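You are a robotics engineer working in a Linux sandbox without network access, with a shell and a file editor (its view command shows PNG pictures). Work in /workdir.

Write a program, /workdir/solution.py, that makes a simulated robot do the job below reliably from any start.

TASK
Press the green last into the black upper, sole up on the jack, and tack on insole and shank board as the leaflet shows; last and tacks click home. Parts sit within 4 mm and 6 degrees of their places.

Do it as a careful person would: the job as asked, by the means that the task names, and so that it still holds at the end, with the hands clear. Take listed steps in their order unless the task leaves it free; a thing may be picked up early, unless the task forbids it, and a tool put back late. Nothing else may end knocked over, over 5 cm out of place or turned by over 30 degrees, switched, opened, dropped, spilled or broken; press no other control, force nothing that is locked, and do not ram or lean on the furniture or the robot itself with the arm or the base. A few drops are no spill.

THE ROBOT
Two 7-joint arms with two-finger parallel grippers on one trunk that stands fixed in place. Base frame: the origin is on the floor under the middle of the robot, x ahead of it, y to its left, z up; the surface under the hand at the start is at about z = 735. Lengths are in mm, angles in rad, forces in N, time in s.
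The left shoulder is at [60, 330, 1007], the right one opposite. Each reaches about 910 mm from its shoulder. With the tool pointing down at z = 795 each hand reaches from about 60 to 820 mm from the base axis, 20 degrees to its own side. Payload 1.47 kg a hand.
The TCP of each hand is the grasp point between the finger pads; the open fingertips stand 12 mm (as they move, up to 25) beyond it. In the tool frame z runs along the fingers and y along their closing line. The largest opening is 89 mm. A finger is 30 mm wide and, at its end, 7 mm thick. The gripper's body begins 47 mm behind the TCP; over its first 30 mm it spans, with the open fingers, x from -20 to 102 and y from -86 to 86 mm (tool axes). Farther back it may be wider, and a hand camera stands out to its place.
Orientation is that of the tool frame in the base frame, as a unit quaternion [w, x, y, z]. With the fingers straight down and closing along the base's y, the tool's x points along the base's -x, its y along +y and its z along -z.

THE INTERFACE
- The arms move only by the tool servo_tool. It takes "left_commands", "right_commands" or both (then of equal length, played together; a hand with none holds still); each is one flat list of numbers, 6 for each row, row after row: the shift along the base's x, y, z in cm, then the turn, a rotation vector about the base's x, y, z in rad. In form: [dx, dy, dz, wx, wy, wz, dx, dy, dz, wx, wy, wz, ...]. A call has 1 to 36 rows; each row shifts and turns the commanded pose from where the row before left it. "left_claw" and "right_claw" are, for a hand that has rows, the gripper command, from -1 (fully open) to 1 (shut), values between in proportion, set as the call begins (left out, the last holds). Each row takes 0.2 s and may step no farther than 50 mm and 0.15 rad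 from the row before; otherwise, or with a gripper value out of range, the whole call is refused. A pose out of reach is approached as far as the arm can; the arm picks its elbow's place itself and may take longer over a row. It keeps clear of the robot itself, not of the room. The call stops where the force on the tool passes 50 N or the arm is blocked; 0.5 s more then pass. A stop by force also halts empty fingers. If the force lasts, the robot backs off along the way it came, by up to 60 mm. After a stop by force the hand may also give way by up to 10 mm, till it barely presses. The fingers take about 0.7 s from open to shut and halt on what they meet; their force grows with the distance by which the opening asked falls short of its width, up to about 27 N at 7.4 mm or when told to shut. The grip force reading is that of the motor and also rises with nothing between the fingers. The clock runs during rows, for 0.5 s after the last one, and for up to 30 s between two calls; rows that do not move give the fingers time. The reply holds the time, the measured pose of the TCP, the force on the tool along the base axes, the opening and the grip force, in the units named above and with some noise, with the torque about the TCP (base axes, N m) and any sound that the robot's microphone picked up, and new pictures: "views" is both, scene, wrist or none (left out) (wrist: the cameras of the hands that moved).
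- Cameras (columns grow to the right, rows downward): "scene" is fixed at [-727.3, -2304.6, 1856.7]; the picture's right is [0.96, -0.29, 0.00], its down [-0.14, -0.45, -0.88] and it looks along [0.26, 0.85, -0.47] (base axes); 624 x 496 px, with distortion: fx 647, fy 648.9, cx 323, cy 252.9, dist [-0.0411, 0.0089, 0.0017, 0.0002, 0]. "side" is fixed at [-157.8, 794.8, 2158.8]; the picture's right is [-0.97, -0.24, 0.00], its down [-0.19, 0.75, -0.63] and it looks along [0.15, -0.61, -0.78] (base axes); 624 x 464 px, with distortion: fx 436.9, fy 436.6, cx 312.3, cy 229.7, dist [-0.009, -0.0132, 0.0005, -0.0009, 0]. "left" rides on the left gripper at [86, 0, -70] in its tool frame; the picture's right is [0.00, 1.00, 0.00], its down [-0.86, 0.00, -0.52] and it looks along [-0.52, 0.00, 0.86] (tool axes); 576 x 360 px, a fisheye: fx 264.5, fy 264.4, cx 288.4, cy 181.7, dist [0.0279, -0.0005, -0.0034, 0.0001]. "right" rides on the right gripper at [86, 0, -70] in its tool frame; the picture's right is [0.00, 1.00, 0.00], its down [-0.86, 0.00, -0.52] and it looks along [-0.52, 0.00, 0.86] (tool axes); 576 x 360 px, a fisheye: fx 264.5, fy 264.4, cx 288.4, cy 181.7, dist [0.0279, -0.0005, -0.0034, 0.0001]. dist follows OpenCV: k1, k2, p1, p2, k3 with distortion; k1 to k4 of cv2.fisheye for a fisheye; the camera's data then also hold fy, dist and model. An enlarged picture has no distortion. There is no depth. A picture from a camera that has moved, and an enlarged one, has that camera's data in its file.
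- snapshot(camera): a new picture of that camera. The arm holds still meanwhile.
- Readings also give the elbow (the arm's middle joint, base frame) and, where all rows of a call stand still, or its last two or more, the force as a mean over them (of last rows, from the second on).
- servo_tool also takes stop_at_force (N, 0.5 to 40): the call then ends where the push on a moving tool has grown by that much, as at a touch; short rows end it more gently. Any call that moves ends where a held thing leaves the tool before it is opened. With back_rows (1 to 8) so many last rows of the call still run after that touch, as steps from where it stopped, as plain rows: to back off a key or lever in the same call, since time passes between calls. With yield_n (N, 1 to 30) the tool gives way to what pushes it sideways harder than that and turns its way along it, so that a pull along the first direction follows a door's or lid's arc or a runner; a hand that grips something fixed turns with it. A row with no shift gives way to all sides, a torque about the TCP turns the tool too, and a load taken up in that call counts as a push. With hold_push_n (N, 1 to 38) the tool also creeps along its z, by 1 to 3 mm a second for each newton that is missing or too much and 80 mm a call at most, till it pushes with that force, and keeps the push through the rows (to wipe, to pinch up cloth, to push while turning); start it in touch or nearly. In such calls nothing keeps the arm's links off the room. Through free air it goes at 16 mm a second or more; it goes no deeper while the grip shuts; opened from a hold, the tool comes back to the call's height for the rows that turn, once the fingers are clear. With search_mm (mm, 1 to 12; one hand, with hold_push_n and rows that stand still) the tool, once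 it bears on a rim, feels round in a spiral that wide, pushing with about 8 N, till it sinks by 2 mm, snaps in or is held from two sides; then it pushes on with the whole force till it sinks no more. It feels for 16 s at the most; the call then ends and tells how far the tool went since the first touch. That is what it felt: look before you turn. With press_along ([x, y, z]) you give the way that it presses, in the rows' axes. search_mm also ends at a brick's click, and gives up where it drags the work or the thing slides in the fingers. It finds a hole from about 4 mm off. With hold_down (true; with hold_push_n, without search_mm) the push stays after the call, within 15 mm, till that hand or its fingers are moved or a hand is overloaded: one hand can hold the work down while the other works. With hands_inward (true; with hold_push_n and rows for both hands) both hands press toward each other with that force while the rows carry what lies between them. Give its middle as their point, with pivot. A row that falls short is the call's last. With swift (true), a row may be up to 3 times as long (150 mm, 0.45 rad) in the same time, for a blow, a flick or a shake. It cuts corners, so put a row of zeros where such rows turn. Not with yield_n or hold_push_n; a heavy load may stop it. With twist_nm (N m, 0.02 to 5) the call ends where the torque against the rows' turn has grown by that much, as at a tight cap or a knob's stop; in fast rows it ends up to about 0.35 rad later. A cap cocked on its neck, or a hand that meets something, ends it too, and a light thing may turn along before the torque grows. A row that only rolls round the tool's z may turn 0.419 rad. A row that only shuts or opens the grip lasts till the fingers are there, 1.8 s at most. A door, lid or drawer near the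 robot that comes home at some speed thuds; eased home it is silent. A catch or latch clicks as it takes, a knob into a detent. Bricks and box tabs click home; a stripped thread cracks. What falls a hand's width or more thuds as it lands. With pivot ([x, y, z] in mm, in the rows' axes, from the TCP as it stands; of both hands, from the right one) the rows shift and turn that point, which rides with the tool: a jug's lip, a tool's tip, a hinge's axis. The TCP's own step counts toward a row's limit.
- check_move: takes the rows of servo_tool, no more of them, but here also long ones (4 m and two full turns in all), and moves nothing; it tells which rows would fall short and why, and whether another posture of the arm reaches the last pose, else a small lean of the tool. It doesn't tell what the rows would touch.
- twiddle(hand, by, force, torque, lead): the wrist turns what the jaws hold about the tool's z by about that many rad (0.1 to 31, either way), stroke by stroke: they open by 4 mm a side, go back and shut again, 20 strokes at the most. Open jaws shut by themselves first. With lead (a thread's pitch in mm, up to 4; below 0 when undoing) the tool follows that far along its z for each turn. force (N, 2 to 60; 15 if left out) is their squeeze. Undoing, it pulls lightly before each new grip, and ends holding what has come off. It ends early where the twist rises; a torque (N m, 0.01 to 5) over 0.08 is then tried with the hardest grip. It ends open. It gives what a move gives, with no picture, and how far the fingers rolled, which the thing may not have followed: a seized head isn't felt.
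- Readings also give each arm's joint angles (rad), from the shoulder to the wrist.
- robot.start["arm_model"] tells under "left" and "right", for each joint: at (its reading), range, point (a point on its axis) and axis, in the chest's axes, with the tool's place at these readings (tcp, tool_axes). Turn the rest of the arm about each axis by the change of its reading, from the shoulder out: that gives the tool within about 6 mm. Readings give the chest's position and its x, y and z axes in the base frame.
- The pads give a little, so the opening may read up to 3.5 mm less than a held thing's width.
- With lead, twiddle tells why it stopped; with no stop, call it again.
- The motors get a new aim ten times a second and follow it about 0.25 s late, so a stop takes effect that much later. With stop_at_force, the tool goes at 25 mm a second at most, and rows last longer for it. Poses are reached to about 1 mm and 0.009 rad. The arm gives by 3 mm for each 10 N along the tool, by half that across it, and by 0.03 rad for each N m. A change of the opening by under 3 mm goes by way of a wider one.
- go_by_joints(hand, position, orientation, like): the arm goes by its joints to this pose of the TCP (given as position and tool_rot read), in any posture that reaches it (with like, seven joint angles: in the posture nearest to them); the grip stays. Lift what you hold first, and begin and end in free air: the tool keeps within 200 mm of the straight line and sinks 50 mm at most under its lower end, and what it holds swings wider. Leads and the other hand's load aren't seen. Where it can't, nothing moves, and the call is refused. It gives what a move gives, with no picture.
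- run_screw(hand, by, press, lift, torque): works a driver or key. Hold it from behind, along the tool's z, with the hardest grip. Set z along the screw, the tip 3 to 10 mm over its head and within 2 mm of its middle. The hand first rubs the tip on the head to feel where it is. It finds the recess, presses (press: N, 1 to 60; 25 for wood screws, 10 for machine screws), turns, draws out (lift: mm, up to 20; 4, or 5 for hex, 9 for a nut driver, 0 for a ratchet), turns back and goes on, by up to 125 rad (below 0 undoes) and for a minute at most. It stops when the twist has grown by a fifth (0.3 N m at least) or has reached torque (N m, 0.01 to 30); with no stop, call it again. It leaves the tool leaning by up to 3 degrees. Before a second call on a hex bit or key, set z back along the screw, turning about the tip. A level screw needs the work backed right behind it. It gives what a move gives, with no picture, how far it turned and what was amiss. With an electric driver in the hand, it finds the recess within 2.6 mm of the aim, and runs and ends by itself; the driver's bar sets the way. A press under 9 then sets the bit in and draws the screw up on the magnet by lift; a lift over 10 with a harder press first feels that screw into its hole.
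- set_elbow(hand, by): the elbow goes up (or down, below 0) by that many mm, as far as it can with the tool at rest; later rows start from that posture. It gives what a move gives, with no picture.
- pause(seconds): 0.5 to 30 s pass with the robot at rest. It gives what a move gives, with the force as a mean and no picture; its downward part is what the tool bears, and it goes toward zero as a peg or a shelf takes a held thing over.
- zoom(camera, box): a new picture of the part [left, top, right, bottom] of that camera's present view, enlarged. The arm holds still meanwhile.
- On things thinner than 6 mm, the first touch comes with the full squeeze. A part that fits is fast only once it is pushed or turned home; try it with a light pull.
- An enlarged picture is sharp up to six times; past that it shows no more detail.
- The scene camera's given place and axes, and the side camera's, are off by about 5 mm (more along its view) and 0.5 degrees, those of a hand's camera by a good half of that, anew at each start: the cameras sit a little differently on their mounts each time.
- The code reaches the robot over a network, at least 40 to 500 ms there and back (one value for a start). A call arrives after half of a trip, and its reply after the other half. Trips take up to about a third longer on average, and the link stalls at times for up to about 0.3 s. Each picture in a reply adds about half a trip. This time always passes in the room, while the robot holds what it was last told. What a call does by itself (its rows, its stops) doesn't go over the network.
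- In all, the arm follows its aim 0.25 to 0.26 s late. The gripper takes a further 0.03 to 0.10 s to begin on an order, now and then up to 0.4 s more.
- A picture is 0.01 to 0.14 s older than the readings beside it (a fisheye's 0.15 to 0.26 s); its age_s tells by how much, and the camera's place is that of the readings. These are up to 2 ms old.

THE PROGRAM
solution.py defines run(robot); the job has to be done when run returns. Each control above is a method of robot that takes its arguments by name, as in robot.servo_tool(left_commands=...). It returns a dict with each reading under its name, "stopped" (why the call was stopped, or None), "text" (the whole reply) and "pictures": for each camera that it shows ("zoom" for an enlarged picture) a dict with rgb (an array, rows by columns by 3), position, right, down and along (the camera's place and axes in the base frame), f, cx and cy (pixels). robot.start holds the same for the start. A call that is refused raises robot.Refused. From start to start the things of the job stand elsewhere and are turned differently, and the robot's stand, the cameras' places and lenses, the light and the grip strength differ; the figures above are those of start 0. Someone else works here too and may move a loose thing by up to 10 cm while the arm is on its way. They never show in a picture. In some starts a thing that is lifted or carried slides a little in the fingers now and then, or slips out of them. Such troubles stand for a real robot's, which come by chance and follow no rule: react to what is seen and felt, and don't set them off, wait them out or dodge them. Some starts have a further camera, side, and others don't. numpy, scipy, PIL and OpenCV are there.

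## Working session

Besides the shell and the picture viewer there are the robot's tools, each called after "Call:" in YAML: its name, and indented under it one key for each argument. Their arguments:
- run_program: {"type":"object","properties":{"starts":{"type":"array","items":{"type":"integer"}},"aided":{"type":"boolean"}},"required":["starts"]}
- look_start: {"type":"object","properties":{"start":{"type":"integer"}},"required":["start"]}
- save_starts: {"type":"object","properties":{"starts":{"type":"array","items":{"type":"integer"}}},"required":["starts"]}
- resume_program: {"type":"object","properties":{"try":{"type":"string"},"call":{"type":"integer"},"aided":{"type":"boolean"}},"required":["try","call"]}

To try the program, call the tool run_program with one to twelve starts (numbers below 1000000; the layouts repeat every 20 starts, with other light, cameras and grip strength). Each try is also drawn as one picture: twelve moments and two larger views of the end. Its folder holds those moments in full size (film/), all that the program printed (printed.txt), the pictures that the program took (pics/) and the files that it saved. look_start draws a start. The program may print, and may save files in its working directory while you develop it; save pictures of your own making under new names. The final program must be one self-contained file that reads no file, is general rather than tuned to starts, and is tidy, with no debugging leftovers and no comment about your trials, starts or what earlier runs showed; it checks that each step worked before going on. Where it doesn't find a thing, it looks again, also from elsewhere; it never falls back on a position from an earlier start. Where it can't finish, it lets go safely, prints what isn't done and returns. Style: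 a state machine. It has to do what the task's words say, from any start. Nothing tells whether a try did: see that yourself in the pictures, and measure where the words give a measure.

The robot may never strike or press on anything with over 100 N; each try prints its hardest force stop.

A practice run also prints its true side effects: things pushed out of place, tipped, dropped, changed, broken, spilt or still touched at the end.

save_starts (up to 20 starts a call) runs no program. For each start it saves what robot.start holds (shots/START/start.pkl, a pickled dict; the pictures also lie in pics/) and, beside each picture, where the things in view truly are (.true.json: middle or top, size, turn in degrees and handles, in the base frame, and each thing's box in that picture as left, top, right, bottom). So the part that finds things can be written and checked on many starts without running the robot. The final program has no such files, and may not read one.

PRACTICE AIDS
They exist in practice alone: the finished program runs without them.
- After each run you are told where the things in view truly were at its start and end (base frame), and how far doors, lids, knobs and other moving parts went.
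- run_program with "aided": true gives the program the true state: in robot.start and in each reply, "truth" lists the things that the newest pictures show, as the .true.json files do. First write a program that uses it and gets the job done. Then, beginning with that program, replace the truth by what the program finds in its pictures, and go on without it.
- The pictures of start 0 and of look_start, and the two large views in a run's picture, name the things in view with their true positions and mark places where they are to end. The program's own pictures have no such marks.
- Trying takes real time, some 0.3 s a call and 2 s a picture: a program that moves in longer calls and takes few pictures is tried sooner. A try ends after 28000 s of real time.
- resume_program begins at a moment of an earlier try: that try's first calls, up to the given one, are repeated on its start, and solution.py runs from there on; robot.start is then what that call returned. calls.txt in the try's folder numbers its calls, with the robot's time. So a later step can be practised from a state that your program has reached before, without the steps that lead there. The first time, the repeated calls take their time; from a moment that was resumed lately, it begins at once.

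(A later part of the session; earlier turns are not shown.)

Call:
run_program:
  starts: [3,8,11,17,7,1,2,9,4,13]
  aided: true

```text
start 3: the program ran to its end; ended at 694 s after 249 calls; force stops 0; side effects: none; picture: runs/030_start3/film.png
truly, at the start (base frame, mm): moulded upper middle [555.0, 139.0, 773.0], turned -1.0 degrees; punched insole middle [508.0, -123.0, 750.0], turned 2.0 degrees; shank board middle [456.0, -215.0, 750.0], turned 2.0 degrees; tack-holed last middle [547.0, 260.0, 777.0], turned -1.0 degrees; insole tack middle [423.0, -282.0, 741.0], turned 35.0 degrees; insole tack middle [613.0, -308.0, 741.0], turned 162.0 degrees; insole tack middle [657.0, -289.0, 741.0], turned 63.0 degrees; steel shank strip middle [460.0, -388.0, 750.0], turned 0.0 degrees; tack block middle [530.0, -300.0, 746.0], turned -90.0 degrees; chestnut lift middle [420.0, -475.0, 752.0], turned 0.0 degrees; insole rest middle [509.0, -158.0, 742.0], turned -88.0 degrees; cork filler middle [585.0, -388.0, 751.0], turned 0.0 degrees; ribbed heel tip middle [498.0, -475.0, 753.0], turned -90.0 degrees; tan lift middle [574.0, -475.0, 752.0], turned 0.0 degrees; soling parts board middle [535.0, -490.0, 742.0], turned -90.0 degrees
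truly, at the end (base frame, mm): moulded upper middle [567.0, 22.0, 830.0], turned 1.0 degrees; punched insole middle [508.0, -123.0, 750.0], turned 2.0 degrees; shank board middle [456.0, -215.0, 750.0], turned 2.0 degrees; tack-holed last middle [547.0, 260.0, 777.0], turned -1.0 degrees; insole tack middle [423.0, -282.0, 741.0], turned 35.0 degrees; insole tack middle [613.0, -308.0, 741.0], turned 162.0 degrees; insole tack middle [657.0, -289.0, 741.0], turned 63.0 degrees; steel shank strip middle [460.0, -388.0, 750.0], turned 0.0 degrees; chestnut lift middle [420.0, -475.0, 752.0], turned 0.0 degrees; ribbed heel tip middle [498.0, -475.0, 753.0], turned -90.0 degrees; tack block middle [530.0, -300.0, 746.0], turned -90.0 degrees; cork filler middle [585.0, -388.0, 751.0], turned 0.0 degrees; soling parts board middle [535.0, -490.0, 742.0], turned -90.0 degrees; tan lift middle [574.0, -475.0, 752.0], turned 0.0 degrees; left-foot leather outsole middle [535.0, -579.0, 751.0], turned 0.0 degrees; insole rest middle [509.0, -158.0, 742.0], turned -88.0 degrees
[104] SEAT_SHOE: the right arm was stopped on its way (practice drop at [543.  16. 973.])
[179] PICK_SHOE: the left arm was stopped on its way (stopped (left hand): the arm was blocked (hand on something outside); the commanded pose is now the measured one)
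[245] PICK_SHOE: the upper is not where it was seen
[245] not done: upper, last, insole, shank board, waist tack, heel tack, toe tack

start 8: the program ran to its end; ended at 779 s after 297 calls; force stops 0; side effects: wl upper was dropped, not set down; wl last was dropped, not set down; picture: runs/030_start8/film.png
truly, at the start (base frame, mm): moulded upper middle [355.0, 344.0, 773.0], turned 1.0 degrees; punched insole middle [417.0, 56.0, 750.0], turned 1.0 degrees; shank board middle [364.0, -35.0, 750.0], turned 1.0 degrees; tack-holed last middle [389.0, 461.0, 777.0], turned -2.0 degrees; insole tack middle [245.0, -25.0, 741.0], turned 165.0 degrees; insole tack middle [407.0, -104.0, 757.0], turned 92.0 degrees; insole tack middle [594.0, -104.0, 741.0], turned -119.0 degrees; tack block middle [407.0, -104.0, 746.0], turned -88.0 degrees; insole rest middle [417.0, 22.0, 742.0], turned -89.0 degrees; cork filler middle [435.0, -188.0, 751.0], turned 0.0 degrees; steel shank strip middle [310.0, -188.0, 750.0], turned 0.0 degrees; lasting leaflet middle [676.0, 151.0, 868.0], turned -87.0 degrees; ribbed heel tip middle [348.0, -275.0, 753.0], turned -90.0 degrees; tan lift middle [424.0, -275.0, 752.0], turned 0.0 degrees; chestnut lift middle [270.0, -275.0, 752.0], turned 0.0 degrees; dark lift middle [502.0, -275.0, 752.0], turned 0.0 degrees
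truly, at the end (base frame, mm): moulded upper middle [410.0, 206.0, 820.0], turned 1.0 degrees; punched insole middle [417.0, 56.0, 750.0], turned 1.0 degrees; shank board middle [364.0, -35.0, 750.0], turned 1.0 degrees; tack-holed last middle [410.0, 206.0, 817.0], turned 1.0 degrees; insole tack middle [245.0, -25.0, 741.0], turned 165.0 degrees; insole tack middle [407.0, -104.0, 757.0], turned 92.0 degrees; insole tack middle [594.0, -104.0, 741.0], turned -119.0 degrees; insole rest middle [417.0, 22.0, 742.0], turned -89.0 degrees; lasting leaflet middle [676.0, 151.0, 868.0], turned -87.0 degrees; tack block middle [407.0, -104.0, 746.0], turned -88.0 degrees
[108] SEAT_SHOE: the right arm was stopped on its way (practice drop at [391. 260. 972.])
[194] TURN_SHOE: the left arm was stopped on its way (practice drop at [377. 364. 964.])

start 11: the program ran to its end; ended at 751 s after 267 calls; force stops 0; side effects: wl last was dropped, not set down; wl upper was dropped, not set down; picture: runs/030_start11/film.png
truly, at the start (base frame, mm): moulded upper middle [543.0, 143.0, 773.0], turned -2.0 degrees; punched insole middle [540.0, -125.0, 750.0], turned -2.0 degrees; shank board middle [482.0, -213.0, 750.0], turned -2.0 degrees; tack-holed last middle [531.0, 267.0, 777.0], turned -4.0 degrees; insole tack middle [433.0, -294.0, 741.0], turned 95.0 degrees; insole tack middle [625.0, -276.0, 741.0], turned -166.0 degrees; insole tack middle [654.0, -283.0, 741.0], turned 52.0 degrees; steel shank strip middle [460.0, -388.0, 750.0], turned 0.0 degrees; tack block middle [530.0, -300.0, 746.0], turned -90.0 degrees; chestnut lift middle [420.0, -475.0, 752.0], turned 0.0 degrees; cork filler middle [585.0, -388.0, 751.0],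 turned 0.0 degrees; ribbed heel tip middle [498.0, -475.0, 753.0], turned -90.0 degrees; insole rest middle [539.0, -160.0, 742.0], turned -92.0 degrees; tan lift middle [574.0, -475.0, 752.0], turned 0.0 degrees; soling parts board middle [535.0, -490.0, 742.0], turned -90.0 degrees; dark lift middle [652.0, -475.0, 752.0], turned 0.0 degrees
truly, at the end (base frame, mm): moulded upper middle [559.0, 6.0, 820.0], turned 0.0 degrees; punched insole middle [540.0, -125.0, 750.0], turned -2.0 degrees; shank board middle [482.0, -213.0, 750.0], turned -2.0 degrees; tack-holed last middle [559.0, 6.0, 817.0], turned 1.0 degrees; insole tack middle [433.0, -294.0, 741.0], turned 95.0 degrees; insole tack middle [625.0, -276.0, 741.0], turned -166.0 degrees; insole tack middle [654.0, -283.0, 741.0], turned 52.0 degrees; insole rest middle [539.0, -160.0, 742.0], turned -92.0 degrees; lasting leaflet middle [836.0, -108.0, 868.0], turned -83.0 degrees; tack block middle [530.0, -300.0, 746.0], turned -90.0 degrees
[104] SEAT_SHOE: the right arm was stopped on its way (practice drop at [544.  16. 974.])
[168] SEAT_SHOE: the right arm was stopped on its way (practice drop at [531.  67. 968.])

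start 17: the program ran to its end; ended at 675 s after 256 calls; force stops 0; side effects: none; picture: runs/030_start17/film.png
truly, at the start (base frame, mm): moulded upper middle [347.0, 342.0, 773.0], turned 0.0 degrees; punched insole middle [421.0, 61.0, 750.0], turned 0.0 degrees; shank board middle [367.0, -29.0, 750.0], turned 0.0 degrees; tack-holed last middle [380.0, 472.0, 777.0], turned 0.0 degrees; insole tack middle [241.0, -77.0, 741.0], turned 65.0 degrees; insole tack middle [375.0, -93.0, 757.0], turned 90.0 degrees; insole tack middle [481.0, -103.0, 741.0], turned -162.0 degrees; tack block middle [375.0, -93.0, 746.0], turned -90.0 degrees; cork filler middle [435.0, -188.0, 751.0], turned 0.0 degrees; insole rest middle [421.0, 26.0, 742.0], turned -90.0 degrees; steel shank strip middle [310.0, -188.0, 750.0], turned 0.0 degrees; lasting leaflet middle [697.0, 243.0, 868.0], turned -98.0 degrees; ribbed heel tip middle [348.0, -275.0, 753.0], turned -90.0 degrees; tan lift middle [424.0, -275.0, 752.0], turned 0.0 degrees; chestnut lift middle [270.0, -275.0, 752.0], turned 0.0 degrees; dark lift middle [502.0, -275.0, 752.0], turned 0.0 degrees
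truly, at the end (base frame, mm): moulded upper middle [409.0, 206.0, 820.0], turned 0.0 degrees; punched insole middle [421.0, 61.0, 750.0], turned 0.0 degrees; shank board middle [367.0, -29.0, 750.0], turned 0.0 degrees; tack-holed last middle [408.0, 206.0, 817.0], turned 1.0 degrees; insole tack middle [241.0, -77.0, 741.0], turned 65.0 degrees; insole tack middle [375.0, -93.0, 757.0], turned 90.0 degrees; insole tack middle [481.0, -103.0, 741.0], turned -162.0 degrees; insole rest middle [421.0, 26.0, 742.0], turned -90.0 degrees; lasting leaflet middle [697.0, 243.0, 868.0], turned -98.0 degrees; tack block middle [375.0, -93.0, 746.0], turned -90.0 degrees
[109] SEAT_SHOE: the right arm was stopped on its way (practice drop at [393. 267. 971.])
[220] SEAT_SHOE: the right arm was stopped on its way (practice drop at [384. 210. 978.])

start 7: the program ran to its end; ended at 535 s after 199 calls; force stops 0; side effects: none; picture: runs/030_start7/film.png
truly, at the start (base frame, mm): moulded upper middle [477.0, 331.0, 773.0], turned 2.0 degrees; punched insole middle [488.0, 71.0, 750.0], turned 0.0 degrees; shank board middle [433.0, -18.0, 750.0], turned 0.0 degrees; tack-holed last middle [423.0, 459.0, 777.0], turned 3.0 degrees; insole tack middle [335.0, -92.0, 741.0], turned -134.0 degrees; insole tack middle [425.0, -130.0, 741.0], turned -76.0 degrees; insole tack middle [607.0, -112.0, 741.0], turned -146.0 degrees; cork filler middle [485.0, -188.0, 751.0], turned 0.0 degrees; tack block middle [430.0, -100.0, 746.0], turned -90.0 degrees; steel shank strip middle [360.0, -188.0, 750.0], turned 0.0 degrees; ribbed heel tip middle [398.0, -275.0, 753.0], turned -90.0 degrees; tan lift middle [474.0, -275.0, 752.0], turned 0.0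 degrees; insole rest middle [488.0, 37.0, 742.0], turned -90.0 degrees; soling parts board middle [435.0, -290.0, 742.0], turned -90.0 degrees; dark lift middle [552.0, -275.0, 752.0], turned 0.0 degrees; chestnut lift middle [320.0, -275.0, 752.0], turned 0.0 degrees
truly, at the end (base frame, mm): moulded upper middle [540.0, 343.0, 769.0], turned -8.0 degrees; punched insole middle [488.0, 71.0, 750.0], turned 0.0 degrees; shank board middle [433.0, -18.0, 750.0], turned 0.0 degrees; tack-holed last middle [423.0, 462.0, 777.0], turned 1.0 degrees; insole tack middle [335.0, -92.0, 741.0], turned -134.0 degrees; insole tack middle [425.0, -130.0, 741.0], turned -76.0 degrees; insole tack middle [607.0, -112.0, 741.0], turned -146.0 degrees; left-foot leather outsole middle [435.0, -380.0, 751.0], turned 0.0 degrees; ribbed heel tip middle [398.0, -275.0, 753.0], turned -90.0 degrees; chestnut lift middle [320.0, -275.0, 752.0], turned 0.0 degrees; soling parts board middle [435.0, -290.0, 742.0], turned -90.0 degrees; tan lift middle [474.0, -275.0, 752.0], turned 0.0 degrees; steel shank strip middle [360.0, -188.0, 750.0], turned 0.0 degrees; dark lift middle [552.0, -275.0, 752.0], turned 0.0 degrees; cork filler middle [485.0, -188.0, 751.0], turned 0.0 degrees; sole clamp bar middle [298.0, -595.0, 745.0], turned -90.0 degrees
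[105] SEAT_SHOE: the right arm was stopped on its way (practice drop at [442. 255. 972.])
[175] SEAT_SHOE: the upper met something 35 mm over its seat
[192] SEAT_SHOE: the upper met something 14 mm over its seat
[192] not done: upper, last, insole, shank board, waist tack, heel tack, toe tack

start 1: the program ran to its end; ended at 805 s after 360 calls; force stops 2, the hardest at 70 N; side effects: none; picture: runs/030_start1/film.png
truly, at the start (base frame, mm): moulded upper middle [517.0, 186.0, 773.0], turned -1.0 degrees; punched insole middle [533.0, -76.0, 750.0], turned 0.0 degrees; shank board middle [479.0, -166.0, 750.0], turned 0.0 degrees; tack-holed last middle [523.0, 304.0, 777.0], turned 0.0 degrees; insole tack middle [478.0, -221.0, 741.0], turned 97.0 degrees; insole tack middle [536.0, -217.0, 741.0], turned 73.0 degrees; insole tack middle [664.0, -244.0, 741.0], turned 124.0 degrees; steel shank strip middle [460.0, -338.0, 750.0], turned 0.0 degrees; tack block middle [530.0, -250.0, 746.0], turned -90.0 degrees; insole rest middle [534.0, -110.0, 742.0], turned -90.0 degrees; chestnut lift middle [420.0, -425.0, 752.0], turned 0.0 degrees; cork filler middle [585.0, -338.0, 751.0], turned 0.0 degrees
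truly, at the end (base frame, mm): moulded upper middle [561.0, 56.0, 820.0], turned 0.0 degrees; punched insole middle [561.0, 56.0, 861.0], turned 1.0 degrees; shank board middle [506.0, -24.0, 744.0], turned 0.0 degrees; tack-holed last middle [560.0, 56.0, 817.0], turned 1.0 degrees; insole tack middle [478.0, -221.0, 741.0], turned 97.0 degrees; insole tack middle [536.0, -217.0, 741.0], turned 73.0 degrees; insole tack middle [664.0, -244.0, 741.0], turned 124.0 degrees; chestnut lift middle [420.0, -425.0, 752.0], turned 0.0 degrees; steel shank strip middle [460.0, -338.0, 750.0], turned 0.0 degrees; ribbed heel tip middle [498.0, -425.0, 753.0], turned -90.0 degrees; soling parts board middle [535.0, -440.0, 742.0], turned -90.0 degrees; tan lift middle [574.0, -425.0, 752.0], turned 0.0 degrees; tack block middle [530.0, -250.0, 746.0], turned -90.0 degrees; cork filler middle [585.0, -338.0, 751.0], turned 0.0 degrees; left-foot leather outsole middle [535.0, -530.0, 751.0], turned 0.0 degrees; dark lift middle [652.0, -425.0, 752.0], turned 0.0 degrees
[201] LAY_SHEET: the right arm was stopped on its way (practice drop at [485. -50. 939.])
[286] LAY_SHEET: the right arm was stopped on its way (practice drop at [497. -18. 934.])
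[319] PICK_SHEET: the right arm did not get where it should (stopped in row 4 (right hand): the force on the tool passed its limit at 58 N (the readings are from after the stop); the commanded pose is now the measured one)
[353] PICK_SHEET: the right arm did not get where it should (stopped in row 4 (right hand): the force on the tool passed its limit at 70 N (the readings are from after the stop); the commanded pose is now the measured one)
[353] not done: shank board, waist tack, heel tack, toe tack

start 2: the program ran to its end; ended at 670 s after 276 calls; force stops 0; side effects: none; picture: runs/030_start2/film.png
truly, at the start (base frame, mm): moulded upper middle [373.0, 288.0, 773.0], turned 1.0 degrees; punched insole middle [400.0, 20.0, 750.0], turned 0.0 degrees; shank board middle [345.0, -70.0, 750.0], turned 0.0 degrees; tack-holed last middle [454.0, 409.0, 777.0], turned 2.0 degrees; insole tack middle [282.0, -153.0, 741.0], turned 97.0 degrees; insole tack middle [369.0, -120.0, 741.0], turned 126.0 degrees; insole tack middle [530.0, -155.0, 741.0], turned 175.0 degrees; tack block middle [380.0, -150.0, 746.0], turned -90.0 degrees; cork filler middle [435.0, -238.0, 751.0], turned 0.0 degrees; steel shank strip middle [310.0, -238.0, 750.0], turned 0.0 degrees; insole rest middle [400.0, -15.0, 742.0], turned -90.0 degrees; tan lift middle [424.0, -325.0, 752.0], turned 0.0 degrees; dark lift middle [502.0, -325.0, 752.0], turned 0.0 degrees; ribbed heel tip middle [348.0, -325.0, 753.0], turned -90.0 degrees; soling parts board middle [385.0, -340.0, 742.0], turned -90.0 degrees; chestnut lift middle [270.0, -325.0, 752.0], turned 0.0 degrees
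truly, at the end (base frame, mm): moulded upper middle [410.0, 155.0, 820.0], turned 0.0 degrees; punched insole middle [388.0, 44.0, 750.0], turned -1.0 degrees; shank board middle [345.0, -70.0, 750.0], turned 0.0 degrees; tack-holed last middle [410.0, 155.0, 817.0], turned 0.0 degrees; insole tack middle [282.0, -153.0, 741.0], turned 97.0 degrees; insole tack middle [369.0, -120.0, 741.0], turned 126.0 degrees; insole tack middle [530.0, -155.0, 741.0], turned 175.0 degrees; ribbed heel tip middle [348.0, -325.0, 753.0], turned -90.0 degrees; left-foot leather outsole middle [385.0, -430.0, 751.0], turned 0.0 degrees; tan lift middle [424.0, -325.0, 752.0], turned 0.0 degrees; chestnut lift middle [270.0, -325.0, 752.0], turned 0.0 degrees; soling parts board middle [385.0, -340.0, 742.0], turned -90.0 degrees; steel shank strip middle [310.0, -238.0, 750.0], turned 0.0 degrees; dark lift middle [502.0, -325.0, 752.0], turned 0.0 degrees; cork filler middle [435.0, -238.0, 751.0], turned 0.0 degrees; star nut middle [575.0, -445.0, 744.0], turned 90.0 degrees
[85] PICK_SHOE: the left arm did not get where it should (stopped in row 8 (left hand): the held thing left the tool; the commanded pose is now the measured one)
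[241] LAY_SHEET: the right arm was stopped on its way (practice drop at [355. 110. 932.])
[273] PICK_SHEET: the right arm did not get where it should (None)
[275] RECOVER: the right arm did not get where it should (None)
[275] not done: insole, shank board, waist tack, heel tack, toe tack

start 9: the program ran to its end; ended at 902 s after 434 calls; force stops 0; side effects: none; picture: runs/030_start9/film.png
truly, at the start (base frame, mm): moulded upper middle [419.0, 286.0, 773.0], turned 5.0 degrees; punched insole middle [444.0, 27.0, 750.0], turned 1.0 degrees; shank board middle [390.0, -63.0, 750.0], turned 1.0 degrees; tack-holed last middle [439.0, 411.0, 777.0], turned -2.0 degrees; insole tack middle [341.0, -136.0, 741.0], turned 151.0 degrees; insole tack middle [412.0, -158.0, 757.0], turned 86.0 degrees; insole tack middle [612.0, -143.0, 741.0], turned -141.0 degrees; tack block middle [412.0, -158.0, 746.0], turned -94.0 degrees; cork filler middle [485.0, -238.0, 751.0], turned 0.0 degrees; steel shank strip middle [360.0, -238.0, 750.0], turned 0.0 degrees; insole rest middle [445.0, -7.0, 742.0], turned -89.0 degrees; tan lift middle [474.0, -325.0, 752.0], turned 0.0 degrees; ribbed heel tip middle [398.0, -325.0, 753.0], turned -90.0 degrees; dark lift middle [552.0, -325.0, 752.0], turned 0.0 degrees; soling parts board middle [435.0, -340.0, 742.0], turned -90.0 degrees; chestnut lift middle [320.0, -325.0, 752.0], turned 0.0 degrees
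truly, at the end (base frame, mm): moulded upper middle [460.0, 154.0, 820.0], turned -1.0 degrees; punched insole middle [460.0, 139.0, 861.0], turned 3.0 degrees; shank board middle [401.0, 87.0, 746.0], turned -1.0 degrees; tack-holed last middle [460.0, 154.0, 817.0], turned -1.0 degrees; insole tack middle [341.0, -136.0, 741.0], turned 151.0 degrees; insole tack middle [412.0, -158.0, 757.0], turned 86.0 degrees; insole tack middle [612.0, -143.0, 741.0], turned -141.0 degrees; ribbed heel tip middle [398.0, -325.0, 753.0], turned -90.0 degrees; chestnut lift middle [320.0, -325.0, 752.0], turned 0.0 degrees; left-foot leather outsole middle [435.0, -430.0, 751.0], turned 0.0 degrees; soling parts board middle [435.0, -340.0, 742.0], turned -90.0 degrees; tan lift middle [474.0, -325.0, 752.0], turned 0.0 degrees; steel shank strip middle [360.0, -238.0, 750.0], turned 0.0 degrees; cork filler middle [485.0, -238.0, 751.0], turned 0.0 degrees; dark lift middle [552.0, -325.0, 752.0], turned 0.0 degrees; tack block middle [412.0, -158.0, 746.0], turned -94.0 degrees
[85] PICK_SHOE: the left arm did not get where it should (stopped in row 8 (left hand): the held thing left the tool; the commanded pose is now the measured one)
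[181] TURN_SHOE: the left arm was stopped on its way (stopped in row 8 (left hand): the held thing left the tool; the commanded pose is now the measured one)
[300] LAY_SHEET: the right arm was stopped on its way (practice drop at [396.  53. 940.])
[398] LAY_SHEET: the right arm was stopped on its way (practice drop at [401. 109. 931.])
[431] PICK_SHEET: the right arm was stopped on its way (None)
[433] RECOVER: the right arm did not get where it should (None)
[433] not done: shank board, waist tack, heel tack, toe tack

start 4: the program ran to its end; ended at 783 s after 369 calls; force stops 0; side effects: none; picture: runs/030_start4/film.png
truly, at the start (base frame, mm): moulded upper middle [376.0, 196.0, 773.0], turned 1.0 degrees; punched insole middle [412.0, -74.0, 750.0], turned 0.0 degrees; shank board middle [357.0, -164.0, 750.0], turned 0.0 degrees; tack-holed last middle [393.0, 319.0, 777.0], turned -6.0 degrees; insole tack middle [316.0, -264.0, 757.0], turned 90.0 degrees; insole tack middle [299.0, -220.0, 741.0], turned -85.0 degrees; insole tack middle [489.0, -234.0, 741.0], turned -122.0 degrees; cork filler middle [435.0, -338.0, 751.0], turned 0.0 degrees; tan lift middle [424.0, -425.0, 752.0], turned 0.0 degrees; ribbed heel tip middle [348.0, -425.0, 753.0], turned -90.0 degrees; steel shank strip middle [310.0, -338.0, 750.0], turned 0.0 degrees; tack block middle [356.0, -264.0, 746.0], turned -90.0 degrees; dark lift middle [502.0, -425.0, 752.0], turned 0.0 degrees; soling parts board middle [385.0, -440.0, 742.0], turned -90.0 degrees; chestnut lift middle [270.0, -425.0, 752.0], turned 0.0 degrees; left-foot leather outsole middle [385.0, -530.0, 751.0], turned 0.0 degrees
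truly, at the end (base frame, mm): moulded upper middle [410.0, 56.0, 820.0], turned 0.0 degrees; punched insole middle [411.0, 55.0, 861.0], turned 0.0 degrees; shank board middle [361.0, 56.0, 864.0], turned 0.0 degrees; tack-holed last middle [410.0, 56.0, 817.0], turned 0.0 degrees; insole tack middle [316.0, -264.0, 757.0], turned 90.0 degrees; insole tack middle [299.0, -220.0, 741.0], turned -85.0 degrees; insole tack middle [489.0, -234.0, 741.0], turned -122.0 degrees; insole rest middle [412.0, -109.0, 742.0], turned -90.0 degrees; lasting leaflet middle [675.0, 36.0, 868.0], turned -86.0 degrees; tack block middle [356.0, -264.0, 746.0], turned -90.0 degrees
[198] LAY_SHEET: the right arm was stopped on its way (practice drop at [360.  46. 926.])
[285] LAY_SHEET: the right arm was stopped on its way (practice drop at [357.  53. 928.])

start 13: the program ran to its end; ended at 637 s after 267 calls; force stops 2, the hardest at 74 N; side effects: none; picture: runs/030_start13/film.png
truly, at the start (base frame, mm): moulded upper middle [413.0, 282.0, 773.0], turned 1.0 degrees; punched insole middle [409.0, 21.0, 750.0], turned 4.0 degrees; shank board middle [361.0, -72.0, 750.0], turned 4.0 degrees; tack-holed last middle [358.0, 407.0, 777.0], turned -2.0 degrees; insole tack middle [229.0, -108.0, 741.0], turned 99.0 degrees; insole tack middle [379.0, -142.0, 757.0], turned 91.0 degrees; insole tack middle [598.0, -73.0, 741.0], turned -168.0 degrees; tack block middle [379.0, -142.0, 746.0], turned -89.0 degrees; cork filler middle [435.0, -238.0, 751.0], turned 0.0 degrees; insole rest middle [412.0, -13.0, 742.0], turned -86.0 degrees; steel shank strip middle [310.0, -238.0, 750.0], turned 0.0 degrees; tan lift middle [424.0, -325.0,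 752.0], turned 0.0 degrees; dark lift middle [502.0, -325.0, 752.0], turned 0.0 degrees; ribbed heel tip middle [348.0, -325.0, 753.0], turned -90.0 degrees; soling parts board middle [385.0, -340.0, 742.0], turned -90.0 degrees; lasting leaflet middle [679.0, 214.0, 868.0], turned -86.0 degrees
truly, at the end (base frame, mm): moulded upper middle [411.0, 156.0, 820.0], turned 0.0 degrees; punched insole middle [405.0, 79.0, 750.0], turned 6.0 degrees; shank board middle [361.0, -72.0, 750.0], turned 4.0 degrees; tack-holed last middle [410.0, 156.0, 817.0], turned 1.0 degrees; insole tack middle [229.0, -108.0, 741.0], turned 99.0 degrees; insole tack middle [379.0, -142.0, 757.0], turned 91.0 degrees; insole tack middle [598.0, -73.0, 741.0], turned -168.0 degrees; ribbed heel tip middle [348.0, -325.0, 753.0], turned -90.0 degrees; left-foot leather outsole middle [385.0, -430.0, 751.0], turned 0.0 degrees; tan lift middle [424.0, -325.0, 752.0], turned 0.0 degrees; chestnut lift middle [270.0, -325.0, 752.0], turned 0.0 degrees; soling parts board middle [385.0, -340.0, 742.0], turned -90.0 degrees; steel shank strip middle [310.0, -238.0, 750.0], turned 0.0 degrees; dark lift middle [502.0, -325.0, 752.0], turned 0.0 degrees; cork filler middle [435.0, -238.0, 751.0], turned 0.0 degrees; star nut middle [575.0, -445.0, 744.0], turned 90.0 degrees
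[199] LAY_SHEET: the right arm was stopped on its way (practice drop at [356. 131. 928.])
[232] PICK_SHEET: the right arm did not get where it should (stopped in row 4 (right hand): the force on the tool passed its limit at 74 N (the readings are from after the stop); the commanded pose is now the measured one)
[266] PICK_SHEET: the right arm did not get where it should (stopped in row 4 (right hand): the force on the tool passed its limit at 74 N (the readings are from after the stop); the commanded pose is now the measured one)
[266] not done: insole, shank board, waist tack, heel tack, toe tack
```

```bash
cd /workdir && cp -r src bak/src_030 && wc -l src/* && cat dev/build.sh
```

```text
   145 src/10_geometry.py
   156 src/20_shapes.py
   169 src/21_sight.py
    29 src/22_tables.py
    39 src/22b_obstacles.py
    99 src/23_parts.py
   214 src/24_finding.py
    50 src/25_hand.py
   352 src/30_arm.py
    30 src/35_cell.py
    49 src/38_grips.py
   737 src/40_job.py
  2069 total
#!/bin/bash
# build.sh [final | RUN CALL [STATE [STOP]]]
cd /workdir
if [ "$1" = final ]; then cat src/*.py > solution.py
else cat src/*.py dev/dbg.py > solution.py
  if [ -n "$1" ]; then python - "$@" <<'P' >> solution.py
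import sys,glob,base64
a=sys.argv[1:]+['','']; f=glob.glob('/workdir/runs/%s*/s%04d.bin'%(a[0],int(a[1])))[0]
print('def run(robot): resume(robot,%r,%d,%r,%r)'%(base64.b64encode(open(f,'rb').read()).decode(),int(a[1]),a[2] or None,a[3] or None))
P
  fi
fi
python -c "exec(open('/workdir/solution.py').read())" && wc -l solution.py
```

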